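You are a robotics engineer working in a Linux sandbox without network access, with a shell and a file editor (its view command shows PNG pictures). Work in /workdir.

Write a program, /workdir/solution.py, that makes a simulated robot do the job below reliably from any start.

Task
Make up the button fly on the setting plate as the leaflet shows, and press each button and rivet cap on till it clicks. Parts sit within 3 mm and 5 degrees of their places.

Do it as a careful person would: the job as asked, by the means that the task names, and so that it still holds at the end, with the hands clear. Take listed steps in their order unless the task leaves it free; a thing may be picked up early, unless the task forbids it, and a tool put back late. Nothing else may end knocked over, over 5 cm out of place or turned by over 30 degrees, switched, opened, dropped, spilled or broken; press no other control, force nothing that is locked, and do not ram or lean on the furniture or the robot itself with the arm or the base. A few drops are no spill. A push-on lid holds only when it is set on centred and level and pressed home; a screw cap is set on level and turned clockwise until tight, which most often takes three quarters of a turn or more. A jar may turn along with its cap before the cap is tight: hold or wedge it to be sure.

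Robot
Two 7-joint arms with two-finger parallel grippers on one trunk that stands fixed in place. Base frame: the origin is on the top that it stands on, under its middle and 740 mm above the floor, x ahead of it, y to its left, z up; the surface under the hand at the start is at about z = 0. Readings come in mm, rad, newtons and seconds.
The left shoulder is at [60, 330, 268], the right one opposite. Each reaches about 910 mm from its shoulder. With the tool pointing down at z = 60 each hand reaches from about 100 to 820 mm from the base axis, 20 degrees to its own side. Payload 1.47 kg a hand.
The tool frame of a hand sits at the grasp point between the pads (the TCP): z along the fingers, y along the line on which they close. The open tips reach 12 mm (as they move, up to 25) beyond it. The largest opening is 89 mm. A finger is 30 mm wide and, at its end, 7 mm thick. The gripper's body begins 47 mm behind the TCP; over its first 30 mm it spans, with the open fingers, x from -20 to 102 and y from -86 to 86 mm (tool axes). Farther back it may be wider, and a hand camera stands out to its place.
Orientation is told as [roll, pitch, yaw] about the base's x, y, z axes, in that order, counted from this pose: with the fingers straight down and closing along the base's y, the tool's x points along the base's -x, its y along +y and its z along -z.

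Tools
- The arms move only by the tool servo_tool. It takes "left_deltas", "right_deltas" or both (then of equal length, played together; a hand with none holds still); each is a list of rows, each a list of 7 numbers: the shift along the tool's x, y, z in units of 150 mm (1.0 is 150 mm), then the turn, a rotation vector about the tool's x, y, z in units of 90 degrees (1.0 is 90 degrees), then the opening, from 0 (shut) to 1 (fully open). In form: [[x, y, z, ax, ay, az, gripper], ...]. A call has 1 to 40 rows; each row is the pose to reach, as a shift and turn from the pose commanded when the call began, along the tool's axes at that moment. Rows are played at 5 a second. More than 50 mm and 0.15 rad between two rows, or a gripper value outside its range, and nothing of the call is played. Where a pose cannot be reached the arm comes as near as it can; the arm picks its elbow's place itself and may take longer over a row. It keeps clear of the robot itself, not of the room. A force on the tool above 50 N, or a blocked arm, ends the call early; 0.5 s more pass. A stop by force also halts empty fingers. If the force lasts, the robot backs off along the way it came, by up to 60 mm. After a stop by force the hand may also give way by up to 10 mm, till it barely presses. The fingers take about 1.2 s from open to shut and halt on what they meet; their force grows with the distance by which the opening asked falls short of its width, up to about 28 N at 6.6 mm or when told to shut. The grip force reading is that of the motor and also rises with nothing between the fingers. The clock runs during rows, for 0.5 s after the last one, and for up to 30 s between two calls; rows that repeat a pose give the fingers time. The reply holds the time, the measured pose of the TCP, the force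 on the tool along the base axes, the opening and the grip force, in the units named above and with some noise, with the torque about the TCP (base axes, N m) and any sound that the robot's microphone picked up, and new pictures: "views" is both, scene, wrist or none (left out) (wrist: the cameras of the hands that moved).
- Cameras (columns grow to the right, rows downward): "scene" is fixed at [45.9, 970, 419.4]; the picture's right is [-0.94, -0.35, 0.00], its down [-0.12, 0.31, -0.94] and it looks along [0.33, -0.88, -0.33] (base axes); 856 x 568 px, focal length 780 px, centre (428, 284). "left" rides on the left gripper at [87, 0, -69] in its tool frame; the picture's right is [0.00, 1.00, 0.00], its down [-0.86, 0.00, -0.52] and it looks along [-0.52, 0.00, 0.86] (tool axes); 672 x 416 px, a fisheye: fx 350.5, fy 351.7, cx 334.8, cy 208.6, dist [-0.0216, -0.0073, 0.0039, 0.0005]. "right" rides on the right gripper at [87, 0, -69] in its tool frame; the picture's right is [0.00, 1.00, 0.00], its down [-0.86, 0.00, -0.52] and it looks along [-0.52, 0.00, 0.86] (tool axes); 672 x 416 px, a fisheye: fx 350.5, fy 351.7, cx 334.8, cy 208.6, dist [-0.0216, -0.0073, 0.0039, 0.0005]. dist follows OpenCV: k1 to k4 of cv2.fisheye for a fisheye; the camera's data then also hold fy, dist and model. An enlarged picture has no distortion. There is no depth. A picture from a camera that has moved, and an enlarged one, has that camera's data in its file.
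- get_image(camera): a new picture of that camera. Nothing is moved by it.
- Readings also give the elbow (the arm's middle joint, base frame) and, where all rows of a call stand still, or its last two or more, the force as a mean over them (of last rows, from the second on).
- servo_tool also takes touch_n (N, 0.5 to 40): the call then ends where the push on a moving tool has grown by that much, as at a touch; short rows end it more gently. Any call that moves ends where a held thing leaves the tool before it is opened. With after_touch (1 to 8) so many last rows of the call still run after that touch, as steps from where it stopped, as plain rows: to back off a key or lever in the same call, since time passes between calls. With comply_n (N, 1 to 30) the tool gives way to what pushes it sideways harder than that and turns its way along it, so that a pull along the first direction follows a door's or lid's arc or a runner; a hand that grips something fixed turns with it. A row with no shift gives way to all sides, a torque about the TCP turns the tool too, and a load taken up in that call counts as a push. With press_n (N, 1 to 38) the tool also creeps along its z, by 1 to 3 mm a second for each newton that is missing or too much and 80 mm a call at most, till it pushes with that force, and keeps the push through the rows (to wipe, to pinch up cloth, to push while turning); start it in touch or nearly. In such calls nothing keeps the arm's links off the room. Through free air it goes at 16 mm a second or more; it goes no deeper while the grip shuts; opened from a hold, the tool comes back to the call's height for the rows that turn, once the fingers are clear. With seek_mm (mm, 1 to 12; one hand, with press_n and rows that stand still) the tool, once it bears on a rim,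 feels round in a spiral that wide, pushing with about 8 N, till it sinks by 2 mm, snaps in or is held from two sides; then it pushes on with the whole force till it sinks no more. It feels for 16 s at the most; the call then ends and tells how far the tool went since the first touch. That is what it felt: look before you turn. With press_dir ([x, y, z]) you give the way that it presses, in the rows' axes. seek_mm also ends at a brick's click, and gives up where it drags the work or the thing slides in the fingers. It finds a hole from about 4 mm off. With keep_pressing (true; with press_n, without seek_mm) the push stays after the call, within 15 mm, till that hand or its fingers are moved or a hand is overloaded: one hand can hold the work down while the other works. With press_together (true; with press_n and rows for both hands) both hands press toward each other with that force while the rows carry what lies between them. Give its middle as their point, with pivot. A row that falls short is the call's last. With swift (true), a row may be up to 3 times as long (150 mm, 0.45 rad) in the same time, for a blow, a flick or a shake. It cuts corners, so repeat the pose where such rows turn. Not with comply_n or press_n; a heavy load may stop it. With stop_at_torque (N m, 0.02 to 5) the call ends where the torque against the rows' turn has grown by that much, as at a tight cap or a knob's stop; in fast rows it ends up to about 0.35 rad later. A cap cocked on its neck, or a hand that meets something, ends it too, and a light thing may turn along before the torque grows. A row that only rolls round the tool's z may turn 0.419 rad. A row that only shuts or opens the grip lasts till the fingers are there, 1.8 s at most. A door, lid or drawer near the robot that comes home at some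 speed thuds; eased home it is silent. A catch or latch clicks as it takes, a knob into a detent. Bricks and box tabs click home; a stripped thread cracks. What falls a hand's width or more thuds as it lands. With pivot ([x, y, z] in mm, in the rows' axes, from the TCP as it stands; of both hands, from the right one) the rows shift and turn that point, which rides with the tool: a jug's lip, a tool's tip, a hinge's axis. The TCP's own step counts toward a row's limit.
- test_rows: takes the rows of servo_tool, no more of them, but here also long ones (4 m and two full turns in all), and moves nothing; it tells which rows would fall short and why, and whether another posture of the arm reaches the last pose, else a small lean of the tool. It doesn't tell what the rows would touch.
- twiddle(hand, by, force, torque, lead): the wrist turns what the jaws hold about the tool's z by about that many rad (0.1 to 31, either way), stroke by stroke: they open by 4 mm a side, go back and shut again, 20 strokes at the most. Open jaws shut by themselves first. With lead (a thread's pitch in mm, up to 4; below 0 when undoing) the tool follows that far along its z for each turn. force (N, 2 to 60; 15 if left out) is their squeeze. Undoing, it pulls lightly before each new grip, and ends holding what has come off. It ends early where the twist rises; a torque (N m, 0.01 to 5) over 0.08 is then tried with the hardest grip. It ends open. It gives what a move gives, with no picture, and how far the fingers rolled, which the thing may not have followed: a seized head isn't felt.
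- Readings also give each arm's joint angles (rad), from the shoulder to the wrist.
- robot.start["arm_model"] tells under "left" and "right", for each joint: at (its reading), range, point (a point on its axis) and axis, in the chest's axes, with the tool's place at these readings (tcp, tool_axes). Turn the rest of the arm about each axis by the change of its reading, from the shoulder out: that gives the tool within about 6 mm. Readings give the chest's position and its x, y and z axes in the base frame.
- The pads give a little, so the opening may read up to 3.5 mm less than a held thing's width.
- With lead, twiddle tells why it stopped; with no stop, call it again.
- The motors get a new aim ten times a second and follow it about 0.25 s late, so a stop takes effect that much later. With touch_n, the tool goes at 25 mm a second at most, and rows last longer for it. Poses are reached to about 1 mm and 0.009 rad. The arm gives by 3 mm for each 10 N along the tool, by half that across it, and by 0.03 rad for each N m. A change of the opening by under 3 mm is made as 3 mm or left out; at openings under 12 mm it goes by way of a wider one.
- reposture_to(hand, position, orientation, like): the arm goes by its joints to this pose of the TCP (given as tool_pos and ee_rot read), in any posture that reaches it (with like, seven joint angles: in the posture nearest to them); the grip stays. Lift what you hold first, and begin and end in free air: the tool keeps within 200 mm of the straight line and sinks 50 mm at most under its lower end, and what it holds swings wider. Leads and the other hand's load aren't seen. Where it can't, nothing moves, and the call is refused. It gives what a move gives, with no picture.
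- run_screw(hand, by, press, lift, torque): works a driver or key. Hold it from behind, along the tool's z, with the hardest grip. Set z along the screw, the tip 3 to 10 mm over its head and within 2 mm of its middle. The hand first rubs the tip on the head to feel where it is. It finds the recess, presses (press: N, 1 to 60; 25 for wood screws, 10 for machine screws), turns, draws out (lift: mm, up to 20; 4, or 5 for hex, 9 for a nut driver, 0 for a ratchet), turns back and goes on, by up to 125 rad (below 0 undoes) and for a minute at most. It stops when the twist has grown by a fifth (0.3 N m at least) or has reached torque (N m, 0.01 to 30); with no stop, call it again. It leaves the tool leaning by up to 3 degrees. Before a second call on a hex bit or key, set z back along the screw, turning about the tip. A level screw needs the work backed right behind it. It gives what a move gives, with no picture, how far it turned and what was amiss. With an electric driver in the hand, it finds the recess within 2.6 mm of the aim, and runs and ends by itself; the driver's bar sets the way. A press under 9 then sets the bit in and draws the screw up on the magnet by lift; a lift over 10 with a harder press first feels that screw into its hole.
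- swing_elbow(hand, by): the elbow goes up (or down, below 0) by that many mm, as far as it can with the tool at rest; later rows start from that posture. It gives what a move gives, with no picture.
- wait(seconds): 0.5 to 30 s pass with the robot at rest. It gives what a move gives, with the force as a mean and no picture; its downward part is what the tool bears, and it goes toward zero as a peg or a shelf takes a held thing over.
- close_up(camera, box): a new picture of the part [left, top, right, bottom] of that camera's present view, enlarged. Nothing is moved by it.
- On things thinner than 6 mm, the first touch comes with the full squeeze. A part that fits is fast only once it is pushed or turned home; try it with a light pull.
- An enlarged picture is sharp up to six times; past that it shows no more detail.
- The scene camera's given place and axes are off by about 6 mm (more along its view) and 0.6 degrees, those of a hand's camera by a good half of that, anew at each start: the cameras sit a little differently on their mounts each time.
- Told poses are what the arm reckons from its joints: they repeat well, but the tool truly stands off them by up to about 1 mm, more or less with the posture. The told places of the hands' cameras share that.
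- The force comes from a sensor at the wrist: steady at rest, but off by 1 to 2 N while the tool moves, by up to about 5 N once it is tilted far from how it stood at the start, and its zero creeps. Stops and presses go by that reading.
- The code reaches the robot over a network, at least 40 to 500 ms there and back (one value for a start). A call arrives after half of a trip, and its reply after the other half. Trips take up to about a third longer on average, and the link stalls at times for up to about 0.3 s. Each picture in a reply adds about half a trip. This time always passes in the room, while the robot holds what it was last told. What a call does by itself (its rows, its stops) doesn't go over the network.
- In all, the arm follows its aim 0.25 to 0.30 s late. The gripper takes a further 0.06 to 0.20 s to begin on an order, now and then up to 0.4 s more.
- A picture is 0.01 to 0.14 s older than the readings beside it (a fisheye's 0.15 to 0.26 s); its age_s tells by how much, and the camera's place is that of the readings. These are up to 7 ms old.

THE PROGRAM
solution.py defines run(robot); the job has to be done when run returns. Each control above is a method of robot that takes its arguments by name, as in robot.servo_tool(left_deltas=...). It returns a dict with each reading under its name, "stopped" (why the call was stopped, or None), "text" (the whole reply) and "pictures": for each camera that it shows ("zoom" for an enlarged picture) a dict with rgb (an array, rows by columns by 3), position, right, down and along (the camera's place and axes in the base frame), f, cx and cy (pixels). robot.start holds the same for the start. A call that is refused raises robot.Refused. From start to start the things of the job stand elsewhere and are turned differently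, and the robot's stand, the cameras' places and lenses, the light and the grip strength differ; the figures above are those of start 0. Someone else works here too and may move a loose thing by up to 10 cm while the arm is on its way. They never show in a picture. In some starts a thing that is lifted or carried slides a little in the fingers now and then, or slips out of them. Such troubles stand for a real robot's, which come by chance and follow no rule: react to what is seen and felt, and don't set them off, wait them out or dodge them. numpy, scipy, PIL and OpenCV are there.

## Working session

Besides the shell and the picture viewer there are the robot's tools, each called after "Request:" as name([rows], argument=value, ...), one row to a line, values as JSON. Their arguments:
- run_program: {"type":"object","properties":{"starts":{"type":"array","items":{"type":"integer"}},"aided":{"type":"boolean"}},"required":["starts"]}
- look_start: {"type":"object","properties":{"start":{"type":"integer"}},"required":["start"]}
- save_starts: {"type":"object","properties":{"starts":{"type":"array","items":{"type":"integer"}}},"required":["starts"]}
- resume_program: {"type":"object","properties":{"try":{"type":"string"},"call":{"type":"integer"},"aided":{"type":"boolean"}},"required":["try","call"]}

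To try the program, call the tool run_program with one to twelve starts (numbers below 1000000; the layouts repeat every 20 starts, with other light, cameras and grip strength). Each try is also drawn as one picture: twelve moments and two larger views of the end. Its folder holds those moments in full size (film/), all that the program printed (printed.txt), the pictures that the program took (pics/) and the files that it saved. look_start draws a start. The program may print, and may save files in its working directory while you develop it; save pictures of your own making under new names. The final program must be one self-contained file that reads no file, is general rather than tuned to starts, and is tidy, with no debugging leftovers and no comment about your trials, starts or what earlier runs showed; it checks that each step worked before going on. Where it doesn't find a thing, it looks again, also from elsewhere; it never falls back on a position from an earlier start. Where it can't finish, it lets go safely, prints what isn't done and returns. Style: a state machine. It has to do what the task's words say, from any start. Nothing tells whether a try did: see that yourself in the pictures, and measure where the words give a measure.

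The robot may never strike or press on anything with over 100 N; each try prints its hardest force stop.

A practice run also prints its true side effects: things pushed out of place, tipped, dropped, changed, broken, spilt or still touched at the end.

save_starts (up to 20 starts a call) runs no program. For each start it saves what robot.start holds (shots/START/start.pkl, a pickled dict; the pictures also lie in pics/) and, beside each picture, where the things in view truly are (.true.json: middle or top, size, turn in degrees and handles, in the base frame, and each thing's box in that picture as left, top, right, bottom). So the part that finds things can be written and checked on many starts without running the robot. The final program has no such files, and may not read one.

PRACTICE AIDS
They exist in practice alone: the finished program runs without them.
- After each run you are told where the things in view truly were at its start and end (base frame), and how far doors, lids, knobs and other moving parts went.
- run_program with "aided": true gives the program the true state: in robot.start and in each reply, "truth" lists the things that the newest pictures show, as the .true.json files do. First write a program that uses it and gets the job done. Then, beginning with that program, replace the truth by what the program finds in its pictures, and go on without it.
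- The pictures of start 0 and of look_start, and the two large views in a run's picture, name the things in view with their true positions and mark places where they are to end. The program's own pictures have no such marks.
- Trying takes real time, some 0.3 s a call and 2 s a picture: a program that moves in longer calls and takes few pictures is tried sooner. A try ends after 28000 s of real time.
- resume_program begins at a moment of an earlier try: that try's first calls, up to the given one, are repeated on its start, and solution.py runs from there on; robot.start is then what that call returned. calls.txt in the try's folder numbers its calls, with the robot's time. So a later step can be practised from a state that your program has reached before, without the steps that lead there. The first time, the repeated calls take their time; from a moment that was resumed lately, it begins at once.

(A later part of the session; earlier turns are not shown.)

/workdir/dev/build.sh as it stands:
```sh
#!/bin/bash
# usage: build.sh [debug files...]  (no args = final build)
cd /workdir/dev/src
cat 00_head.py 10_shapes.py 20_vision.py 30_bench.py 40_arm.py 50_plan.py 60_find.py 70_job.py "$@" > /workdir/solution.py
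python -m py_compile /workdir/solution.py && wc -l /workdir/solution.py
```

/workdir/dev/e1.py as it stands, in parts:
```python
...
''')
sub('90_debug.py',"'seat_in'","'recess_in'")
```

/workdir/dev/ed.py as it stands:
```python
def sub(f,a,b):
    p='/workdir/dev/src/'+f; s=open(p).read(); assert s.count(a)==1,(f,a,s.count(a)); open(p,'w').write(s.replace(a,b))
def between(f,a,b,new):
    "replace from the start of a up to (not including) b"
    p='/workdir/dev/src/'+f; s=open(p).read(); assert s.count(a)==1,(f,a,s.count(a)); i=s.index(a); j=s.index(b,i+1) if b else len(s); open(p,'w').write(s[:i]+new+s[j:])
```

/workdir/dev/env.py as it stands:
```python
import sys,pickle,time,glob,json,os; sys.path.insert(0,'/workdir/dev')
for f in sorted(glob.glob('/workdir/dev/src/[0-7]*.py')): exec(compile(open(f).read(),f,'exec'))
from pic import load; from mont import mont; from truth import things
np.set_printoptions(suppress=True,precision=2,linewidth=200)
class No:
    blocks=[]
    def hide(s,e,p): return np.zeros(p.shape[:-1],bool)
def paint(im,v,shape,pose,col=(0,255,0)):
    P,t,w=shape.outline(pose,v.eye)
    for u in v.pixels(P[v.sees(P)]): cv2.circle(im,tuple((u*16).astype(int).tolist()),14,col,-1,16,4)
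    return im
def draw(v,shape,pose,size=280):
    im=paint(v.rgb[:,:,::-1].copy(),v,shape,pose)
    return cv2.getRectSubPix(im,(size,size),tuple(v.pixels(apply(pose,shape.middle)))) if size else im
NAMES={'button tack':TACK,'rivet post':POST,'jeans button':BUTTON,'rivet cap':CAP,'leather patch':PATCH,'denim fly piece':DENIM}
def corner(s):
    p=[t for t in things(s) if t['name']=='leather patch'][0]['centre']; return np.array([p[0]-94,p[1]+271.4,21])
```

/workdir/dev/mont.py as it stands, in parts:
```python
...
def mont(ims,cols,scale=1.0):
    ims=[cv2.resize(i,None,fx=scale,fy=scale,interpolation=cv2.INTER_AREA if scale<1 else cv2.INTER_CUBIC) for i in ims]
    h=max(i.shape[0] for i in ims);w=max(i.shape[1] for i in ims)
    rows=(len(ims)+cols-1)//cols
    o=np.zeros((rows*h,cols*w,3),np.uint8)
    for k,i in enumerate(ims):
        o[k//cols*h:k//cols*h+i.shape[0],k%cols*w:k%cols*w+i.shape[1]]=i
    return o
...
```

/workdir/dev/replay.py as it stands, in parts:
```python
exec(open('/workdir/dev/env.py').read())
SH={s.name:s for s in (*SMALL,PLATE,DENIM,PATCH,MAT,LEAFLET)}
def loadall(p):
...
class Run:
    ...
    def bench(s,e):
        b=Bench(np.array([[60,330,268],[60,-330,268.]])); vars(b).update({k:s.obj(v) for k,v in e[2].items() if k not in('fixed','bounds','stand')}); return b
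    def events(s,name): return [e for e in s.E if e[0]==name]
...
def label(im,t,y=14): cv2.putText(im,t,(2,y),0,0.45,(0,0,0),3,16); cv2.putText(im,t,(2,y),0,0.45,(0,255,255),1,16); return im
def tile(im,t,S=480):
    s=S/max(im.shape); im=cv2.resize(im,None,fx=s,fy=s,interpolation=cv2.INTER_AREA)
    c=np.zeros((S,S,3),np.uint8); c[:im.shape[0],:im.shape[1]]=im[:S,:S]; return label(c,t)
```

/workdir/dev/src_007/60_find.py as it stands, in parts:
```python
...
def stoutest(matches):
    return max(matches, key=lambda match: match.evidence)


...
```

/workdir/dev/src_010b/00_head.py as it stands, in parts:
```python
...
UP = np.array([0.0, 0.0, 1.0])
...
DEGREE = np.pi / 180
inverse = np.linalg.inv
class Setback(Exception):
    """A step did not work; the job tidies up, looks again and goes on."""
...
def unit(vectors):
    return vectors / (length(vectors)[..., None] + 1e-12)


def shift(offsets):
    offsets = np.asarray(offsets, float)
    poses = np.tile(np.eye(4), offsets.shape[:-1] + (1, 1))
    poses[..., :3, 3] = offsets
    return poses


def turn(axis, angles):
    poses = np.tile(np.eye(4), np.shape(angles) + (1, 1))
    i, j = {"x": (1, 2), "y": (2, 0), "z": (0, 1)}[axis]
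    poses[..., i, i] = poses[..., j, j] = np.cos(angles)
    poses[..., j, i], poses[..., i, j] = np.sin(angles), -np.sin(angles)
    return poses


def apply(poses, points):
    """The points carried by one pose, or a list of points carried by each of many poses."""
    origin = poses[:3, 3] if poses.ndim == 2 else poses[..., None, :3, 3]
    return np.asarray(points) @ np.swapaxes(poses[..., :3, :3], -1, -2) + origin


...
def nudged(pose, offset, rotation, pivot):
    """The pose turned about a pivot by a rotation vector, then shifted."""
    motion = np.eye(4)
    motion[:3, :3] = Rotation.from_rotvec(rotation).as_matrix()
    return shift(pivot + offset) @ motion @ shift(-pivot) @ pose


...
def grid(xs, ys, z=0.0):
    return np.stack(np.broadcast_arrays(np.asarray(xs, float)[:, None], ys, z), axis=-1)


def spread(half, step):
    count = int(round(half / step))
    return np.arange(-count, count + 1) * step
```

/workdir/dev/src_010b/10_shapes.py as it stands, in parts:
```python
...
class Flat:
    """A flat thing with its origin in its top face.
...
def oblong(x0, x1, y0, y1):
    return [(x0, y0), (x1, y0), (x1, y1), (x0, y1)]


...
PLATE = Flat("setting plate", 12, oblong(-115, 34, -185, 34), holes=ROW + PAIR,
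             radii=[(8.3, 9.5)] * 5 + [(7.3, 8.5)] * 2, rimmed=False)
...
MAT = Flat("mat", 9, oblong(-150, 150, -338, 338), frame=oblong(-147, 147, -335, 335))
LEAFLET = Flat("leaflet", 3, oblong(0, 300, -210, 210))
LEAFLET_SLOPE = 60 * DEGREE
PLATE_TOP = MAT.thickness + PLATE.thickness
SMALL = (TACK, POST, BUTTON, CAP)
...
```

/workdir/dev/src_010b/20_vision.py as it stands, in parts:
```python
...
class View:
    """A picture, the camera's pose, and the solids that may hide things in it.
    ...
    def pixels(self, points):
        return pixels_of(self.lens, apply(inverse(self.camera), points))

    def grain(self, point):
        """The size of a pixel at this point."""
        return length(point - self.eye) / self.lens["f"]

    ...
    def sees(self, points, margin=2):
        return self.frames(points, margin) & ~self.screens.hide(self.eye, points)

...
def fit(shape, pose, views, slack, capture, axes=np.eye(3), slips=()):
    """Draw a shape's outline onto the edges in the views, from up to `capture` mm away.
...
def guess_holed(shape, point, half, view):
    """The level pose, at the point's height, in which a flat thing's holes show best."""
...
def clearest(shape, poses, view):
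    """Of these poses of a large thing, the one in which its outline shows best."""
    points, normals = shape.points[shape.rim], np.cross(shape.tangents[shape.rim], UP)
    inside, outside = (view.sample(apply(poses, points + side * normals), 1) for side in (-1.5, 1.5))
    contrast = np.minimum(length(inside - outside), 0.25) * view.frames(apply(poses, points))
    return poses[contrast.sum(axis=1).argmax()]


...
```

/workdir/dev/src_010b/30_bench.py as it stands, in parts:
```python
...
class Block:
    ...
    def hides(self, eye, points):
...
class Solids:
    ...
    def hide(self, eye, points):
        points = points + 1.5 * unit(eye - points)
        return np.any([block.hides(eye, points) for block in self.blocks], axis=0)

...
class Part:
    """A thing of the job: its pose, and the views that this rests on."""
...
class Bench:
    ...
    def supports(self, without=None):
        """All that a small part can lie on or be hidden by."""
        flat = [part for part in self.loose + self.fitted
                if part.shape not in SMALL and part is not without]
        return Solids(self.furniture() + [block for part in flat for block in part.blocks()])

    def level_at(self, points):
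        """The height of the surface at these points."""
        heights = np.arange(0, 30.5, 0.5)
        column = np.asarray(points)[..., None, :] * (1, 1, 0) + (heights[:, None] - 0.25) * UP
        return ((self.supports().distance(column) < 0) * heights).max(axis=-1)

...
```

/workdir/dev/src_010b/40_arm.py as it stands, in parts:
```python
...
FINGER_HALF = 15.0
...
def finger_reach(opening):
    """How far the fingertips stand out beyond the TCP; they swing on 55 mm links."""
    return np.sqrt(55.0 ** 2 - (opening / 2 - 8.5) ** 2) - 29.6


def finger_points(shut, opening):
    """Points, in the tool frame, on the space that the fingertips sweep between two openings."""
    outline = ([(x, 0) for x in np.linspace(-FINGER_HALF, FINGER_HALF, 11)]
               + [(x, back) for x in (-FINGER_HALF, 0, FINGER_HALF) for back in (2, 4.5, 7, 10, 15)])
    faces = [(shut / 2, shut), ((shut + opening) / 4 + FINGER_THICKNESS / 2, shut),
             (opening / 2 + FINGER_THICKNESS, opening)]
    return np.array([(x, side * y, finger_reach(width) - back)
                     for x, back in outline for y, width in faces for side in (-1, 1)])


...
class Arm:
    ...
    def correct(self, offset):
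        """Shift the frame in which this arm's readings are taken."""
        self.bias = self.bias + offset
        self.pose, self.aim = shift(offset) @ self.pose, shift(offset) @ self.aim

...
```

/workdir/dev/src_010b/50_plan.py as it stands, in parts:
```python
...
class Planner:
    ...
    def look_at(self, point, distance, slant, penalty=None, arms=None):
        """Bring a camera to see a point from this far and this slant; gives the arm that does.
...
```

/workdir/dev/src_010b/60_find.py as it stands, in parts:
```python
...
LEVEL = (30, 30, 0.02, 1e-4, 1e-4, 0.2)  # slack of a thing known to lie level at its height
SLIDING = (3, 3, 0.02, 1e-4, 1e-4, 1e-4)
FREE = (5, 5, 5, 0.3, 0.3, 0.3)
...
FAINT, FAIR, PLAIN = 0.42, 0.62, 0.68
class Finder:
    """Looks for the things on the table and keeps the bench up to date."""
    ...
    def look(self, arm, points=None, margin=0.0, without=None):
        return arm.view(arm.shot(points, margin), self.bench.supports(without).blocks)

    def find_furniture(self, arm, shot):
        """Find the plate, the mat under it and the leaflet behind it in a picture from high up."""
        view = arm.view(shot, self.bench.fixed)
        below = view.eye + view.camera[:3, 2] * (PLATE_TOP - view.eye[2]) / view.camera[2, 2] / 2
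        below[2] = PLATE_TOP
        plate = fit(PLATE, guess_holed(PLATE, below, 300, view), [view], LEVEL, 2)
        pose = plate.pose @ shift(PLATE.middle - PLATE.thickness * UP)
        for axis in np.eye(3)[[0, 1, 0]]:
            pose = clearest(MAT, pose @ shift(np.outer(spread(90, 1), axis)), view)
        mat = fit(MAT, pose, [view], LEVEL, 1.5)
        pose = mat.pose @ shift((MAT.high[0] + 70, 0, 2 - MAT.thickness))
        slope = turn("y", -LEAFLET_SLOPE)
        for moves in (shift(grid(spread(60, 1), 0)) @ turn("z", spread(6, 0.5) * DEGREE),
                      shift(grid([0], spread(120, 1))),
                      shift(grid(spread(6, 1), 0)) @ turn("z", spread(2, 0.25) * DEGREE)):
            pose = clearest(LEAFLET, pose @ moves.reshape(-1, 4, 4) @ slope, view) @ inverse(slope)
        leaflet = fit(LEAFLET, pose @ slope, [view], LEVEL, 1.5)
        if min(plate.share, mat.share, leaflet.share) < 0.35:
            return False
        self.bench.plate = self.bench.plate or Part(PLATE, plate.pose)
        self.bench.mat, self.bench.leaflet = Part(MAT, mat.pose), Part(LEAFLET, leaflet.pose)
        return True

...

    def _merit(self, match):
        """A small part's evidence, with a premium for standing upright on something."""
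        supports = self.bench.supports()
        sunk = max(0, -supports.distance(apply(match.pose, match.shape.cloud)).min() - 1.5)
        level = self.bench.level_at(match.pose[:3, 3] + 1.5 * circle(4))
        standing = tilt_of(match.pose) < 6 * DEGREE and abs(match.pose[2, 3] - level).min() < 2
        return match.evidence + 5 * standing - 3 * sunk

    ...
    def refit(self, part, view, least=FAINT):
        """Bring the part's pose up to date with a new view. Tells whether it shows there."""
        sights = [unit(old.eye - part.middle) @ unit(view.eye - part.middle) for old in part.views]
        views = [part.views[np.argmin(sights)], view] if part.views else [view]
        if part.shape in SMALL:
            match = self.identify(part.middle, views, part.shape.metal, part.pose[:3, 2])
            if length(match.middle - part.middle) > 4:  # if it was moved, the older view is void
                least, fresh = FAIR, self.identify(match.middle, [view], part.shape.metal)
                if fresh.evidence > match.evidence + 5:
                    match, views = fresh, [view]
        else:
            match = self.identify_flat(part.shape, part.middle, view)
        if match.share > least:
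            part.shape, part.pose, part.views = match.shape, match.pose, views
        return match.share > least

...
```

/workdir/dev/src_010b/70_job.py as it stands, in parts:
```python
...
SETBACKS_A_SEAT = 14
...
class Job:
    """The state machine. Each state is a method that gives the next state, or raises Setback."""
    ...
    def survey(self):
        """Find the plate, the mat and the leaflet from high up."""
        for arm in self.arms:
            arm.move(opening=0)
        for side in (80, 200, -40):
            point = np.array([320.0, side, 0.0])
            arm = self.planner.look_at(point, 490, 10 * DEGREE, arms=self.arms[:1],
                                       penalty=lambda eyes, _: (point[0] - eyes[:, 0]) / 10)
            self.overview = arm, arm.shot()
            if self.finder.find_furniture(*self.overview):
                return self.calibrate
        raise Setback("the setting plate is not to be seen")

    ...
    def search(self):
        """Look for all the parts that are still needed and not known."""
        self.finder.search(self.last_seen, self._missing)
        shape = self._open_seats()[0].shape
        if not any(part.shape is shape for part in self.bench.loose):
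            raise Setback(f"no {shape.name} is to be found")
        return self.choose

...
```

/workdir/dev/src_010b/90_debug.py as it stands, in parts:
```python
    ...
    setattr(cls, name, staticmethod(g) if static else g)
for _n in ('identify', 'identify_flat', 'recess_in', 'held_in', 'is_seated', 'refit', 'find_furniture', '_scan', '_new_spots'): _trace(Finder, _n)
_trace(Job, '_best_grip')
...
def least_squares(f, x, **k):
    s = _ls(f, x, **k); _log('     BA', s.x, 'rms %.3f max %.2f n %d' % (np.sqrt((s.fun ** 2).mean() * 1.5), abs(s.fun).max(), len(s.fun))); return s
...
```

View /workdir/dev/m1.png

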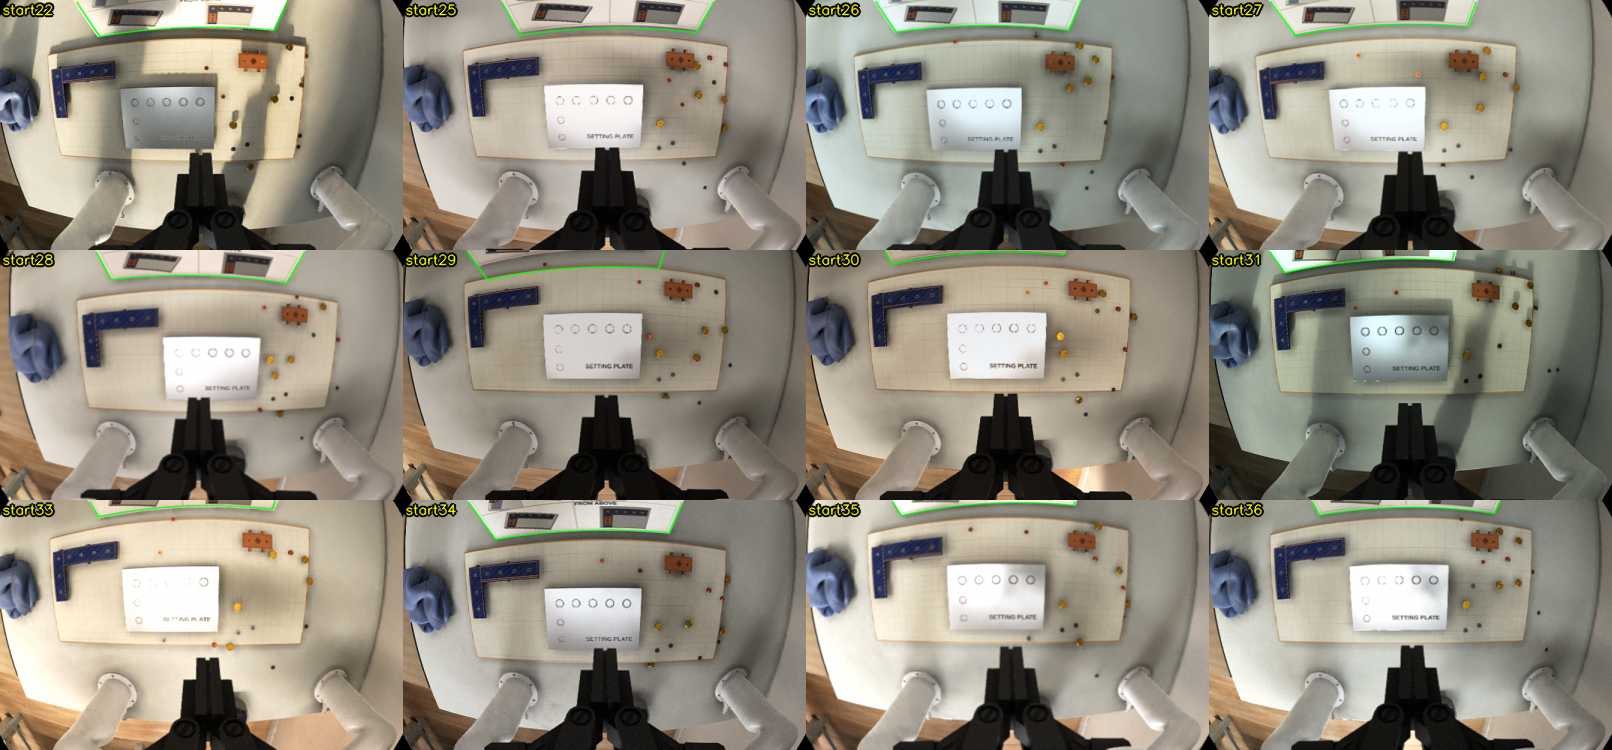

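```bash
cd /workdir/dev; cat > e4.py <<'EOF'
from ed import *
sub('10_shapes.py','''LEAFLET_SLOPE = 60 * DEGREE
''','''FINGERTIPS = Flat("shut fingertips", 0, oblong(0, 14, -6.6, 6.6))
LEAFLET_SLOPE = 60 * DEGREE
''')
between('60_find.py','    def find_furniture(','    def _merit(','''    def find_plate(self, arm, shot):
        """Find the plate and the mat under it in a picture from high up."""
        view = arm.view(shot, self.bench.fixed)
        below = view.eye + view.camera[:3, 2] * (PLATE_TOP - view.eye[2]) / view.camera[2, 2] / 2
        below[2] = PLATE_TOP
        plate = fit(PLATE, guess_holed(PLATE, below, 300, view), [view], LEVEL, 2)
        pose = plate.pose @ shift(PLATE.middle - PLATE.thickness * UP)
        for axis in np.eye(3)[[0, 1, 0]]:
            pose = clearest(MAT, pose @ shift(np.outer(spread(90, 1), axis)), view)
        mat = fit(MAT, pose, [view], LEVEL, 1.5)
        if min(plate.share, mat.share) < 0.35:
            return False
        self.bench.plate = self.bench.plate or Part(PLATE, plate.pose)
        self.bench.mat = Part(MAT, mat.pose)
        return True

    def find_leaflet(self):
        """Find the leaflet's stand, which leans back behind the mat."""
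        edge = self.bench.mat.pose @ shift((MAT.high[0], 0, 2 - MAT.thickness))
        slope = turn("y", -LEAFLET_SLOPE)
        sideways = shift(grid([0], spread(120, 1))[0])
        forward = shift(grid(spread(10, 1), 0)) @ turn("z", spread(5, 0.5) * DEGREE)
        for slant in (28, 36, 20):
            view = self.look(self.planner.look_at(apply(edge, (30, 0, 0)), 500, slant * DEGREE,
                                                  lambda eyes, _: eyes[:, 0] / 2))
            matches = []
            for pose in edge @ shift(grid((25, 45, 65, 85), 0)[:, 0]):
                for moves in (sideways, forward.reshape(-1, 4, 4)) * 2:
                    pose = clearest(LEAFLET, pose @ moves @ slope, view) @ inverse(slope)
                matches.append(fit(LEAFLET, pose @ slope, [view], LEVEL, 1.5))
            if stoutest(matches).share > FAINT:
                self.bench.leaflet = Part(LEAFLET, stoutest(matches).pose)
                return
        raise Setback("the leaflet is not to be seen")

    def _sight_fingertips(self, arm):
        """Where the shut fingers end, in the tool frame, and the camera's ray to that point."""
        view = View(arm.shot(apply(arm.pose @ TIP_FACE, FINGERTIPS.middle), 26)[0], arm.told_mount,
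                    Solids([]))
        poses = TIP_FACE @ shift(grid(spread(18, 0.5), spread(14, 0.5)).reshape(-1, 3))
        match = fit(FINGERTIPS, clearest(FINGERTIPS, poses, view), [view], SLIDING, 1, TIP_FACE[:3, :3])
        return unit(apply(inverse(view.camera), match.pose[:3, 3])) * (match.share > FAINT)

    def calibrate(self, arm, sets_frame):
        """Find how the camera sits on the hand: from the fingertips, which hover over the plate,
        and from views of the plate's rings all round."""
        plate, sightings, tip_ray = self.bench.plate, [], self._sight_fingertips(arm)
        rings = apply(plate.pose, PLATE.holes)
        middle = (rings.min(axis=0) + rings.max(axis=0)) / 2
        rolls = np.linspace(2.3, -2.3, 5) * np.sign(arm.joints[6])
        for roll, distance, aside in zip(rolls, (220, 330, 220, 330, 220), (0, -110, 0, 90, 0)):
            self.planner.look_at(middle + aside * plate.pose[:3, 1], distance, 15 * DEGREE, arms=[arm],
                                 penalty=lambda _, joints: 3 * abs(joints[:, 6] - roll))
            shot = arm.shot(rings, 22)
            view = arm.view(shot, [])
            match = fit(PLATE, guess_holed(PLATE, middle, 120, view), [view], FREE, 1.5)
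            if match.share > 0.6:
                seen = view.sees(apply(match.pose, PLATE.holes))
                rays = apply(inverse(view.camera) @ match.pose, PLATE.holes[seen])
                sightings.append((shift(arm.bias) @ shot[1], PLATE.holes[seen], unit(rays)))
        if len(sightings) < 4:
            raise Setback(f"the {arm.side} camera does not make out the plate's rings")

        def poses(errors):
            return (nudged(arm.told_mount, errors[:3], errors[3:6] / 200, arm.told_mount[:3, 3]),
                    nudged(plate.pose, np.append(errors[6:8], 0), UP * errors[8] / 200, middle))

        def misses(errors):
            mount, pose = poses(errors)
            return np.concatenate(
                [np.cross(apply(inverse(tool @ mount) @ pose, holes), rays).ravel()
                 for tool, holes, rays in sightings]
                + [3 * np.cross(apply(inverse(mount), TIP_FACE[:3, 3]), tip_ray), errors[:6] / 30])

        solution = least_squares(misses, np.zeros(9), loss="soft_l1", f_scale=0.3)
        arm.mount, pose = poses(solution.x)
        if sets_frame:
            plate.pose = pose
        else:
            arm.correct(-np.append(solution.x[6:8], 0))

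''')
sub('40_arm.py','''def finger_points(shut, opening):''','''TIP_FACE = shift((FINGER_HALF, 0, finger_reach(0) - 1.25)) @ turn("y", np.pi / 2)  # as it shows


def finger_points(shut, opening):''')
sub('70_job.py','"""Find the plate, the mat and the leaflet from high up."""','"""Find the plate and the mat from high up."""')
sub('70_job.py','if self.finder.find_furniture(*self.overview):','if self.finder.find_plate(*self.overview):')
sub('70_job.py','        self.finder.find_furniture(*self.overview)\n','        self.finder.find_plate(*self.overview)\n')
sub('70_job.py','''        """Look for all the parts that are still needed and not known."""
''','''        """Look for all the parts that are still needed and not known."""
        if not self.bench.leaflet:
            self.finder.find_leaflet()
''')
sub('30_bench.py','''        return ((self.supports().distance(column) < 0) * heights).max(axis=-1)''','''        level = Solids(block for block in self.supports().blocks if abs(block.to_own[2, 2]) > 0.9)
        return ((level.distance(column) < 0) * heights).max(axis=-1)''')
sub('60_find.py','''                    match, views = fresh, [view]''','''                    match, views, least = fresh, [view], PLAIN''')
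sub('30_bench.py','''        return np.any([block.hides(eye, points) for block in self.blocks], axis=0)''','''        return np.any([block.hides(eye, points) for block in self.blocks], axis=0)''')
sub('90_debug.py',"'find_furniture'","'find_plate', 'find_leaflet', '_sight_fingertips'")
EOF
python e4.py; sed -i 's/MAT,LEAFLET)}/MAT,LEAFLET,FINGERTIPS)}/' replay.py
python - <<'EOF'
exec(open('/workdir/dev/env.py').read())
print(Solids([]).hide(np.zeros(3),np.ones((4,3))), ~Solids([]).hide(np.zeros(3),np.ones((4,3))))
EOF
./build.sh 90_debug.py 91_survey.py
```

```text
False True
2026 /workdir/solution.py
```

```bash
cd /workdir/dev; cat > src/93_cal.py <<'EOF'
def search(self):
    self.finder.find_leaflet(); print('leaflet', (self.bench.leaflet.pose - self.bench.plate.pose)[:3, 3])
Job.search = search; SETBACKS_A_SEAT = 2
EOF
./build.sh 90_debug.py 93_cal.py
```

```text
2024 /workdir/solution.py
```

Request:
run_program(starts=[22,25,29,31,33,35,40,41], aided=true)

```text
start 22: the program ran to its end; ended at 74 s after 48 calls; force stops 0; side effects: none; picture: runs/011_start22/film.png
truly, at the start (base frame, mm): button tack middle [195.0, -5.0, 15.0], turned -90.0 degrees; button tack middle [207.0, -40.0, 15.0], turned -90.0 degrees; button tack middle [326.0, -147.0, 15.0], turned 30.0 degrees; button tack middle [193.0, -190.0, 6.0], turned -36.0 degrees; button tack middle [225.0, -190.0, 6.0], turned -66.0 degrees; rivet post middle [391.0, 64.0, 16.0], turned 15.0 degrees; rivet post middle [326.0, 25.0, 16.0], turned -40.0 degrees; denim fly piece middle [349.0, 373.0, 25.0], turned -90.0 degrees; leather patch middle [410.0, -40.0, 23.0], turned 0.0 degrees; jeans button middle [260.0, 0.0, 14.0], turned -90.0 degrees; jeans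 button middle [171.0, 88.0, 14.0], turned -62.0 degrees; jeans button middle [324.0, -98.0, 14.0], turned 17.0 degrees; jeans button middle [451.0, -130.0, 14.0], turned 52.0 degrees; jeans button middle [138.0, -56.0, 5.0], turned 79.0 degrees; rivet cap middle [435.0, -183.0, 6.0], turned 180.0 degrees; rivet cap middle [361.0, -171.0, 13.0], turned 127.0 degrees
truly, at the end (base frame, mm): button tack middle [195.0, -5.0, 15.0], turned -90.0 degrees; button tack middle [207.0, -40.0, 15.0], turned -90.0 degrees; button tack middle [326.0, -147.0, 15.0], turned 30.0 degrees; button tack middle [193.0, -190.0, 6.0], turned -36.0 degrees; button tack middle [225.0, -190.0, 6.0], turned -66.0 degrees; rivet post middle [391.0, 64.0, 16.0], turned 15.0 degrees; rivet post middle [326.0, 25.0, 16.0], turned -40.0 degrees; denim fly piece middle [349.0, 373.0, 25.0], turned -90.0 degrees; leather patch middle [410.0, -40.0, 23.0], turned 0.0 degrees; jeans button middle [260.0, 0.0, 14.0], turned -90.0 degrees; jeans button middle [171.0, 88.0, 14.0], turned -62.0 degrees; jeans button middle [324.0, -98.0, 14.0], turned 17.0 degrees; jeans button middle [451.0, -130.0, 14.0], turned 52.0 degrees; jeans button middle [138.0, -56.0, 5.0], turned 79.0 degrees; rivet cap middle [435.0, -183.0, 6.0], turned 180.0 degrees; rivet cap middle [361.0, -171.0, 13.0], turned 127.0 degrees
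leaflet [ 168.79 -111.87  -19.  ]
clock 74 real 97 views 16

start 25: the program ran to its end; ended at 71 s after 48 calls; force stops 0; side effects: none; picture: runs/011_start25/film.png
truly, at the start (base frame, mm): button tack middle [195.0, -55.0, 15.0], turned -90.0 degrees; button tack middle [207.0, -90.0, 15.0], turned -90.0 degrees; button tack middle [363.0, -189.0, 15.0], turned 151.0 degrees; button tack middle [55.0, -221.0, 6.0], turned 58.0 degrees; button tack middle [143.0, -134.0, 6.0], turned -34.0 degrees; rivet post middle [305.0, -105.0, 16.0], turned 171.0 degrees; rivet post middle [361.0, -68.0, 16.0], turned 51.0 degrees; denim fly piece middle [350.0, 323.0, 25.0], turned -90.0 degrees; leather patch middle [410.0, -90.0, 23.0], turned 0.0 degrees; jeans button middle [260.0, -50.0, 14.0], turned -90.0 degrees; jeans button middle [246.0, -243.0, 5.0], turned -111.0 degrees; jeans button middle [331.0, -144.0, 14.0], turned 144.0 degrees; jeans button middle [400.0, -135.0, 14.0], turned -108.0 degrees; jeans button middle [322.0, -221.0, 14.0], turned 149.0 degrees; rivet cap middle [411.0, -221.0, 13.0], turned -85.0 degrees; rivet cap middle [422.0, -172.0, 13.0], turned -128.0 degrees
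truly, at the end (base frame, mm): button tack middle [195.0, -55.0, 15.0], turned -90.0 degrees; button tack middle [207.0, -90.0, 15.0], turned -90.0 degrees; button tack middle [363.0, -189.0, 15.0], turned 151.0 degrees; button tack middle [55.0, -221.0, 6.0], turned 58.0 degrees; button tack middle [143.0, -134.0, 6.0], turned -34.0 degrees; rivet post middle [305.0, -105.0, 16.0], turned 171.0 degrees; rivet post middle [361.0, -68.0, 16.0], turned 51.0 degrees; denim fly piece middle [350.0, 323.0, 25.0], turned -90.0 degrees; leather patch middle [410.0, -90.0, 23.0], turned 0.0 degrees; jeans button middle [260.0, -50.0, 14.0], turned -90.0 degrees; jeans button middle [246.0, -243.0, 5.0], turned -111.0 degrees; jeans button middle [331.0, -144.0, 14.0], turned 144.0 degrees; jeans button middle [400.0, -135.0, 14.0], turned -108.0 degrees; jeans button middle [322.0, -221.0, 14.0], turned 149.0 degrees; rivet cap middle [411.0, -221.0, 13.0], turned -85.0 degrees; rivet cap middle [422.0, -172.0, 13.0], turned -128.0 degrees
leaflet [ 167.63 -111.26  -19.  ]
clock 71 real 95 views 16

start 29: the program ran to its end; ended at 93 s after 48 calls; force stops 0; side effects: none; picture: runs/011_start29/film.png
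truly, at the start (base frame, mm): button tack middle [245.0, -55.0, 15.0], turned -90.0 degrees; button tack middle [257.0, -90.0, 15.0], turned -90.0 degrees; button tack middle [469.0, -197.0, 15.0], turned -6.0 degrees; button tack middle [281.0, -265.0, 6.0], turned 58.0 degrees; button tack middle [174.0, -182.0, 6.0], turned -147.0 degrees; rivet post middle [521.0, 217.0, 7.0], turned -114.0 degrees; rivet post middle [472.0, 0.0, 16.0], turned 42.0 degrees; denim fly piece middle [399.0, 323.0, 25.0], turned -90.0 degrees; leather patch middle [460.0, -90.0, 23.0], turned 0.0 degrees; jeans button middle [310.0, -50.0, 14.0], turned -90.0 degrees; jeans button middle [370.0, -165.0, 14.0], turned -151.0 degrees; jeans button middle [376.0, -225.0, 14.0], turned -52.0 degrees; jeans button middle [199.0, -79.0, 7.0], turned 48.0 degrees; jeans button middle [302.0, -148.0, 14.0], turned -119.0 degrees; rivet cap middle [349.0, -26.0, 13.0], turned -168.0 degrees; rivet cap middle [479.0, -142.0, 13.0], turned 28.0 degrees
truly, at the end (base frame, mm): button tack middle [245.0, -55.0, 15.0], turned -90.0 degrees; button tack middle [257.0, -90.0, 15.0], turned -90.0 degrees; button tack middle [469.0, -197.0, 15.0], turned -6.0 degrees; button tack middle [281.0, -265.0, 6.0], turned 58.0 degrees; button tack middle [174.0, -182.0, 6.0], turned -147.0 degrees; rivet post middle [521.0, 217.0, 7.0], turned -114.0 degrees; rivet post middle [472.0, 0.0, 16.0], turned 42.0 degrees; denim fly piece middle [399.0, 323.0, 25.0], turned -90.0 degrees; leather patch middle [460.0, -90.0, 23.0], turned 0.0 degrees; jeans button middle [310.0, -50.0, 14.0], turned -90.0 degrees; jeans button middle [370.0, -165.0, 14.0], turned -151.0 degrees; jeans button middle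 [376.0, -225.0, 14.0], turned -52.0 degrees; jeans button middle [199.0, -79.0, 7.0], turned 48.0 degrees; jeans button middle [302.0, -148.0, 14.0], turned -119.0 degrees; rivet cap middle [349.0, -26.0, 13.0], turned -168.0 degrees; rivet cap middle [479.0, -142.0, 13.0], turned 28.0 degrees
leaflet [185.14  11.04 -18.99]
clock 92 real 112 views 16

start 31: the program ran to its end; ended at 73 s after 48 calls; force stops 0; side effects: none; picture: runs/011_start31/film.png
truly, at the start (base frame, mm): button tack middle [245.0, -55.0, 15.0], turned -90.0 degrees; button tack middle [257.0, -90.0, 15.0], turned -90.0 degrees; button tack middle [333.0, -135.0, 15.0], turned -32.0 degrees; button tack middle [270.0, -312.0, 6.0], turned -154.0 degrees; button tack middle [273.0, -345.0, 6.0], turned 67.0 degrees; rivet post middle [419.0, 204.0, 16.0], turned -62.0 degrees; rivet post middle [450.0, 111.0, 16.0], turned -28.0 degrees; denim fly piece middle [400.0, 323.0, 25.0], turned -90.0 degrees; leather patch middle [460.0, -90.0, 23.0], turned 0.0 degrees; jeans button middle [310.0, -50.0, 14.0], turned -90.0 degrees; jeans button middle [433.0, -170.0, 14.0], turned 150.0 degrees; jeans button middle [491.0, -214.0, 14.0], turned 45.0 degrees; jeans button middle [395.0, -212.0, 14.0], turned 106.0 degrees; jeans button middle [517.0, -130.0, 7.0], turned 132.0 degrees; rivet cap middle [519.0, -170.0, 6.0], turned -87.0 degrees; rivet cap middle [437.0, -242.0, 4.0], turned 85.0 degrees
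truly, at the end (base frame, mm): button tack middle [245.0, -55.0, 15.0], turned -90.0 degrees; button tack middle [257.0, -90.0, 15.0], turned -90.0 degrees; button tack middle [333.0, -135.0, 15.0], turned -32.0 degrees; button tack middle [270.0, -312.0, 6.0], turned -154.0 degrees; button tack middle [273.0, -345.0, 6.0], turned 67.0 degrees; rivet post middle [419.0, 204.0, 16.0], turned -62.0 degrees; rivet post middle [450.0, 111.0, 16.0], turned -28.0 degrees; denim fly piece middle [400.0, 323.0, 25.0], turned -90.0 degrees; leather patch middle [460.0, -90.0, 23.0], turned 0.0 degrees; jeans button middle [310.0, -50.0, 14.0], turned -90.0 degrees; jeans button middle [433.0, -170.0, 14.0], turned 150.0 degrees; jeans button middle [491.0, -214.0, 14.0], turned 45.0 degrees; jeans button middle [395.0, -212.0, 14.0], turned 106.0 degrees; jeans button middle [517.0, -130.0, 7.0], turned 132.0 degrees; rivet cap middle [519.0, -170.0, 6.0], turned -87.0 degrees; rivet cap middle [437.0, -242.0, 4.0], turned 85.0 degrees
leaflet [165.07   7.66 -19.  ]
clock 73 real 96 views 16

start 33: the program ran to its end; ended at 85 s after 51 calls; force stops 0; side effects: none; picture: runs/011_start33/film.png
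truly, at the start (base frame, mm): button tack middle [245.0, -5.0, 15.0], turned -90.0 degrees; button tack middle [257.0, -40.0, 15.0], turned -90.0 degrees; button tack middle [225.0, 174.0, 15.0], turned 65.0 degrees; button tack middle [142.0, -110.0, 6.0], turned 144.0 degrees; button tack middle [259.0, -194.0, 3.0], turned -68.0 degrees; rivet post middle [509.0, 146.0, 16.0], turned -57.0 degrees; rivet post middle [432.0, 176.0, 16.0], turned 33.0 degrees; denim fly piece middle [400.0, 373.0, 25.0], turned -90.0 degrees; leather patch middle [460.0, -40.0, 23.0], turned 0.0 degrees; jeans button middle [310.0, 0.0, 14.0], turned -90.0 degrees; jeans button middle [377.0, -179.0, 14.0], turned -130.0 degrees; jeans button middle [211.0, 14.0, 14.0], turned 70.0 degrees; jeans button middle [432.0, -78.0, 14.0], turned -174.0 degrees; jeans button middle [428.0, -162.0, 14.0], turned -90.0 degrees; rivet cap middle [214.0, 52.0, 13.0], turned -52.0 degrees; rivet cap middle [441.0, -125.0, 13.0], turned -127.0 degrees
truly, at the end (base frame, mm): button tack middle [245.0, -5.0, 15.0], turned -90.0 degrees; button tack middle [257.0, -40.0, 15.0], turned -90.0 degrees; button tack middle [225.0, 174.0, 15.0], turned 65.0 degrees; button tack middle [142.0, -110.0, 6.0], turned 144.0 degrees; button tack middle [259.0, -194.0, 3.0], turned -68.0 degrees; rivet post middle [432.0, 176.0, 16.0], turned 33.0 degrees; denim fly piece middle [400.0, 373.0, 25.0], turned -90.0 degrees; leather patch middle [460.0, -40.0, 23.0], turned 0.0 degrees; jeans button middle [310.0, 0.0, 14.0], turned -90.0 degrees; jeans button middle [377.0, -179.0, 14.0], turned -130.0 degrees; jeans button middle [211.0, 14.0, 14.0], turned 70.0 degrees; jeans button middle [432.0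, -78.0, 14.0], turned -174.0 degrees; jeans button middle [428.0, -162.0, 14.0], turned -90.0 degrees; rivet cap middle [214.0, 52.0, 13.0], turned -52.0 degrees; rivet cap middle [441.0, -125.0, 13.0], turned -127.0 degrees; steel setting plate middle [325.0, 155.0, 15.0], turned -90.0 degrees
leaflet [ 172.21 -107.2   -18.99]
clock 84 real 107 views 17

start 35: the program ran to its end; ended at 90 s after 48 calls; force stops 0; side effects: none; picture: runs/011_start35/film.png
truly, at the start (base frame, mm): button tack middle [245.0, -55.0, 15.0], turned -90.0 degrees; button tack middle [257.0, -90.0, 15.0], turned -90.0 degrees; button tack middle [224.0, 27.0, 15.0], turned -111.0 degrees; button tack middle [278.0, -238.0, 8.0], turned -25.0 degrees; button tack middle [104.0, -178.0, 6.0], turned 13.0 degrees; rivet post middle [474.0, 37.0, 16.0], turned -13.0 degrees; rivet post middle [481.0, 162.0, 16.0], turned -175.0 degrees; denim fly piece middle [400.0, 323.0, 25.0], turned -90.0 degrees; leather patch middle [460.0, -90.0, 23.0], turned 0.0 degrees; jeans button middle [310.0, -50.0, 14.0], turned -90.0 degrees; jeans button middle [216.0, -104.0, 14.0], turned -76.0 degrees; jeans button middle [502.0, -135.0, 14.0], turned -51.0 degrees; jeans button middle [400.0, -197.0, 14.0], turned 94.0 degrees; jeans button middle [315.0, -238.0, 6.0], turned -141.0 degrees; rivet cap middle [422.0, -129.0, 13.0], turned -52.0 degrees; rivet cap middle [357.0, -215.0, 13.0], turned -161.0 degrees
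truly, at the end (base frame, mm): button tack middle [245.0, -55.0, 15.0], turned -90.0 degrees; button tack middle [257.0, -90.0, 15.0], turned -90.0 degrees; button tack middle [224.0, 27.0, 15.0], turned -111.0 degrees; button tack middle [278.0, -238.0, 8.0], turned -25.0 degrees; button tack middle [104.0, -178.0, 6.0], turned 13.0 degrees; rivet post middle [474.0, 37.0, 16.0], turned -13.0 degrees; denim fly piece middle [400.0, 323.0, 25.0], turned -90.0 degrees; leather patch middle [460.0, -90.0, 23.0], turned 0.0 degrees; jeans button middle [310.0, -50.0, 14.0], turned -90.0 degrees; jeans button middle [216.0, -104.0, 14.0], turned -76.0 degrees; jeans button middle [502.0, -135.0, 14.0], turned -51.0 degrees; jeans button middle [400.0, -197.0, 14.0], turned 94.0 degrees; jeans button middle [315.0, -238.0, 6.0], turned -141.0 degrees; rivet cap middle [422.0, -129.0, 13.0], turned -52.0 degrees; rivet cap middle [357.0, -215.0, 13.0], turned -161.0 degrees; steel setting plate middle [325.0, 105.0, 15.0], turned -90.0 degrees
leaflet [180.49 -54.16 -19.  ]
clock 89 real 108 views 16

start 40: the program ran to its end; ended at 87 s after 48 calls; force stops 0; side effects: none; picture: runs/011_start40/film.png
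truly, at the start (base frame, mm): button tack middle [195.0, -5.0, 15.0], turned -90.0 degrees; button tack middle [207.0, -40.0, 15.0], turned -90.0 degrees; button tack middle [175.0, 51.0, 15.0], turned 143.0 degrees; button tack middle [160.0, -254.0, 6.0], turned -168.0 degrees; button tack middle [119.0, -88.0, 6.0], turned -116.0 degrees; rivet post middle [442.0, 215.0, 16.0], turned -3.0 degrees; rivet post middle [410.0, 66.0, 16.0], turned 9.0 degrees; denim fly piece middle [349.0, 373.0, 25.0], turned -90.0 degrees; leather patch middle [410.0, -40.0, 23.0], turned 0.0 degrees; jeans button middle [260.0, 0.0, 14.0], turned -90.0 degrees; jeans button middle [296.0, -165.0, 14.0], turned -21.0 degrees; jeans button middle [286.0, -44.0, 14.0], turned -25.0 degrees; jeans button middle [368.0, -146.0, 14.0], turned -168.0 degrees; jeans button middle [334.0, -89.0, 14.0], turned -128.0 degrees; rivet cap middle [172.0, 108.0, 13.0], turned 134.0 degrees; rivet cap middle [174.0, -35.0, 13.0], turned 4.0 degrees
truly, at the end (base frame, mm): button tack middle [195.0, -5.0, 15.0], turned -90.0 degrees; button tack middle [207.0, -40.0, 15.0], turned -90.0 degrees; button tack middle [175.0, 51.0, 15.0], turned 143.0 degrees; button tack middle [160.0, -254.0, 6.0], turned -168.0 degrees; button tack middle [119.0, -88.0, 6.0], turned -116.0 degrees; rivet post middle [410.0, 66.0, 16.0], turned 9.0 degrees; denim fly piece middle [349.0, 373.0, 25.0], turned -90.0 degrees; leather patch middle [410.0, -40.0, 23.0], turned 0.0 degrees; jeans button middle [260.0, 0.0, 14.0], turned -90.0 degrees; jeans button middle [296.0, -165.0, 14.0], turned -21.0 degrees; jeans button middle [286.0, -44.0, 14.0], turned -25.0 degrees; jeans button middle [368.0,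 -146.0, 14.0], turned -168.0 degrees; jeans button middle [334.0, -89.0, 14.0], turned -128.0 degrees; rivet cap middle [172.0, 108.0, 13.0], turned 134.0 degrees; rivet cap middle [174.0, -35.0, 13.0], turned 4.0 degrees; steel setting plate middle [275.0, 155.0, 15.0], turned -90.0 degrees
leaflet [171.98 -70.7  -19.  ]
clock 86 real 107 views 16

start 41: the program ran to its end; ended at 73 s after 48 calls; force stops 0; side effects: none; picture: runs/011_start41/film.png
truly, at the start (base frame, mm): button tack middle [245.0, -55.0, 15.0], turned -90.0 degrees; button tack middle [257.0, -90.0, 15.0], turned -90.0 degrees; button tack middle [508.0, -137.0, 15.0], turned 1.0 degrees; button tack middle [275.0, -261.0, 6.0], turned 11.0 degrees; button tack middle [252.0, -228.0, 15.0], turned -134.0 degrees; rivet post middle [405.0, -35.0, 16.0], turned -56.0 degrees; rivet post middle [498.0, -7.0, 16.0], turned -24.0 degrees; denim fly piece middle [399.0, 323.0, 25.0], turned -90.0 degrees; leather patch middle [460.0, -90.0, 23.0], turned 0.0 degrees; jeans button middle [310.0, -50.0, 14.0], turned -90.0 degrees; jeans button middle [325.0, -88.0, 14.0], turned -90.0 degrees; jeans button middle [351.0, -135.0, 14.0], turned 104.0 degrees; jeans button middle [213.0, 29.0, 14.0], turned -95.0 degrees; jeans button middle [310.0, -228.0, 14.0], turned -114.0 degrees; rivet cap middle [473.0, -242.0, 4.0], turned -116.0 degrees; rivet cap middle [390.0, -243.0, 4.0], turned 91.0 degrees
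truly, at the end (base frame, mm): button tack middle [245.0, -55.0, 15.0], turned -90.0 degrees; button tack middle [257.0, -90.0, 15.0], turned -90.0 degrees; button tack middle [508.0, -137.0, 15.0], turned 1.0 degrees; button tack middle [275.0, -261.0, 6.0], turned 11.0 degrees; button tack middle [252.0, -228.0, 15.0], turned -134.0 degrees; rivet post middle [405.0, -35.0, 16.0], turned -56.0 degrees; rivet post middle [498.0, -7.0, 16.0], turned -24.0 degrees; denim fly piece middle [399.0, 323.0, 25.0], turned -90.0 degrees; leather patch middle [460.0, -90.0, 23.0], turned 0.0 degrees; jeans button middle [310.0, -50.0, 14.0], turned -90.0 degrees; jeans button middle [325.0, -88.0, 14.0], turned -90.0 degrees; jeans button middle [351.0, -135.0, 14.0], turned 104.0 degrees; jeans button middle [213.0, 29.0, 14.0], turned -95.0 degrees; jeans button middle [310.0, -228.0, 14.0], turned -114.0 degrees; rivet cap middle [473.0, -242.0, 4.0], turned -116.0 degrees; rivet cap middle [390.0, -243.0, 4.0], turned 91.0 degrees
leaflet [ 172.41 -149.55  -18.99]
clock 72 real 93 views 16
```

```bash
cd /workdir/dev; grep -h "BA\|_sight\|find_leaflet" ../runs/011_*/log.txt | cut -c1-170; cat > t_cal.py <<'EOF'
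exec(open('/workdir/dev/replay.py').read())
out=[];out2=[]
for d in sorted(glob.glob('/workdir/runs/%s_start*'%sys.argv[1])):
    R=Run(d.split('/')[-1])
    ns=[n for n in R.V if not R.V[n][3]]
    for n in ns:
        v=R.view(n)
        poses = TIP_FACE @ shift(grid(spread(18, 0.5), spread(14, 0.5)).reshape(-1, 3))
        m = fit(FINGERTIPS, clearest(FINGERTIPS, poses, v), [v], SLIDING, 1, TIP_FACE[:3, :3])
        im=v.rgb[:,:,::-1].copy(); im=(255*(im/255.)**0.6).astype(np.uint8); paint(im,v,FINGERTIPS,m.pose)
        h=int(18/v.grain(m.middle)); im=cv2.getRectSubPix(im,(2*h,2*h),tuple(v.pixels(m.middle)))
        out.append(tile(im,'%s s=%.2f %s'%(d[-7:],m.share,(m.pose-TIP_FACE)[:3,3].round(1)),330))
    f=[p for p in R.pics if p[1].get('model')=='fisheye']
    n=[n for n in R.V if R.V[n][1].get('model')=='fisheye' and n>ns[-1]+6][0]
    v=R.view(n); b=R.bench(R.events('find_leaflet')[0]); F=Finder(b,None); F.look=lambda *a:v
    class P: look_at=lambda *a,**k:None
    F.planner=P(); F.find_leaflet()
    m=fit(LEAFLET,b.leaflet.pose,[v],LEVEL,1)
    out2.append(label(cv2.resize(paint(v.rgb[:,:,::-1].copy(),v,LEAFLET,b.leaflet.pose),None,fx=.6,fy=.6,interpolation=cv2.INTER_AREA),'%s s=%.2f e=%.0f'%(d[-7:],m.share,m.evidence)))
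cv2.imwrite('m1.png',mont(out,4)); cv2.imwrite('m2.png',mont(out2,4))
EOF
python t_cal.py 011
```

```text
  20.4      _sight_fingertips [right] -> [-0.01  0.13  0.99] (1.4s)
  38.0      BA [ 2.54  1.21 -1.36 -1.04 -0.69  0.15 -0.54 -5.41 -0.06] rms 0.126 max 0.29 n 111
  48.7      _sight_fingertips [left] -> [-0.04  0.09  1.  ] (1.4s)
  66.0      BA [-8.16  5.49  2.06 -0.11  0.17  0.03  0.53  0.19 -0.94] rms 0.109 max 0.27 n 102
  74.2      find_leaflet [] -> None (9.4s)
  18.2      _sight_fingertips [right] -> [0.02 0.11 0.99] (1.2s)
  35.4      BA [-4.82 -2.4   4.34 -0.02 -0.77  0.04 -3.48  1.73  0.61] rms 0.223 max 1.05 n 102
  45.6      _sight_fingertips [left] -> [-0.03  0.13  0.99] (1.3s)
  62.7      BA [ 0.56  1.95  0.6  -1.54  0.28  0.46 -0.3   0.05  0.32] rms 0.151 max 0.38 n 102
  70.9      find_leaflet [] -> None (9.2s)
  22.9      _sight_fingertips [right] -> [0.01 0.1  1.  ] (1.5s)
  46.4      BA [-3.25 -0.37 -0.8  -0.14  0.14 -0.01 -1.96 -0.54  0.16] rms 0.083 max 0.20 n 102
  59.3      _sight_fingertips [left] -> [-0.02  0.09  1.  ] (1.7s)
  82.4      BA [-4.04  3.01 -0.69 -0.69 -1.41  0.05  0.36 -0.45 -0.4 ] rms 0.070 max 0.14 n 105
  91.7      find_leaflet [] -> None (10.5s)
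  19.2      _sight_fingertips [right] -> [-0.    0.13  0.99] (1.4s)
  36.3      BA [-0.66 -0.45  2.6  -0.37  0.11  1.07  0.86 -1.74 -1.23] rms 0.091 max 0.23 n 102
  47.3      _sight_fingertips [left] -> [-0.    0.14  0.99] (1.3s)
  64.5      BA [0.75 0.13 1.32 0.72 0.01 0.61 0.88 0.16 1.15] rms 0.177 max 0.59 n 105
  72.7      find_leaflet [] -> None (9.6s)
  26.4      _sight_fingertips [right] -> [0.03 0.15 0.99] (1.4s)
  45.1      BA [ 3.28 -1.11  3.52  1.21  0.27  0.36  4.08  2.9   2.12] rms 0.155 max 0.31 n 102
  56.6      _sight_fingertips [left] -> [-0.01  0.1   1.  ] (1.4s)
  75.4      BA [-0.85  3.69 -2.58  0.76  0.15  0.37 -0.13  0.35  0.08] rms 0.126 max 0.24 n 102
  84.2      find_leaflet [] -> None (8.8s)
  23.3      _sight_fingertips [right] -> [0.02 0.1  0.99] (1.8s)
  45.5      BA [-1.66 -2.56 -1.91 -1.04  0.33  0.18 -0.64 -1.17  0.68] rms 0.114 max 0.33 n 102
  57.5      _sight_fingertips [left] -> [0. 0. 0.] (1.5s)
  79.9      BA [-0.85  0.84 -2.73  1.2  -0.93  0.07  0.09  0.06  0.97] rms 0.095 max 0.27 n 105
  89.1      find_leaflet [] -> None (9.6s)
  22.4      _sight_fingertips [right] -> [0.   0.14 0.99] (1.4s)
  43.3      BA [-1.41 -1.07  7.51 -1.31 -0.41 -1.    1.17 -5.93 -2.54] rms 0.240 max 1.13 n 111
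  56.5      _sight_fingertips [left] -> [0.01 0.14 0.99] (1.4s)
  77.2      BA [-2.28 -1.75  8.36 -0.63  0.12 -0.28  0.3   0.09 -0.43] rms 0.292 max 1.21 n 99
  86.1      find_leaflet [] -> None (9.5s)
  20.3      _sight_fingertips [right] -> [-0.03  0.09  1.  ] (1.0s)
  37.2      BA [-1.5   2.68 -4.17  0.02  0.39  0.61 -4.72 -2.26 -0.02] rms 0.098 max 0.34 n 102
  47.4      _sight_fingertips [left] -> [-0.    0.11  0.99] (1.1s)
  64.3      BA [ 1.04 -0.9  -3.78  1.6  -0.67 -0.86 -0.01 -0.39  0.67] rms 0.101 max 0.29 n 102
  72.5      find_leaflet [] -> None (9.3s)
```

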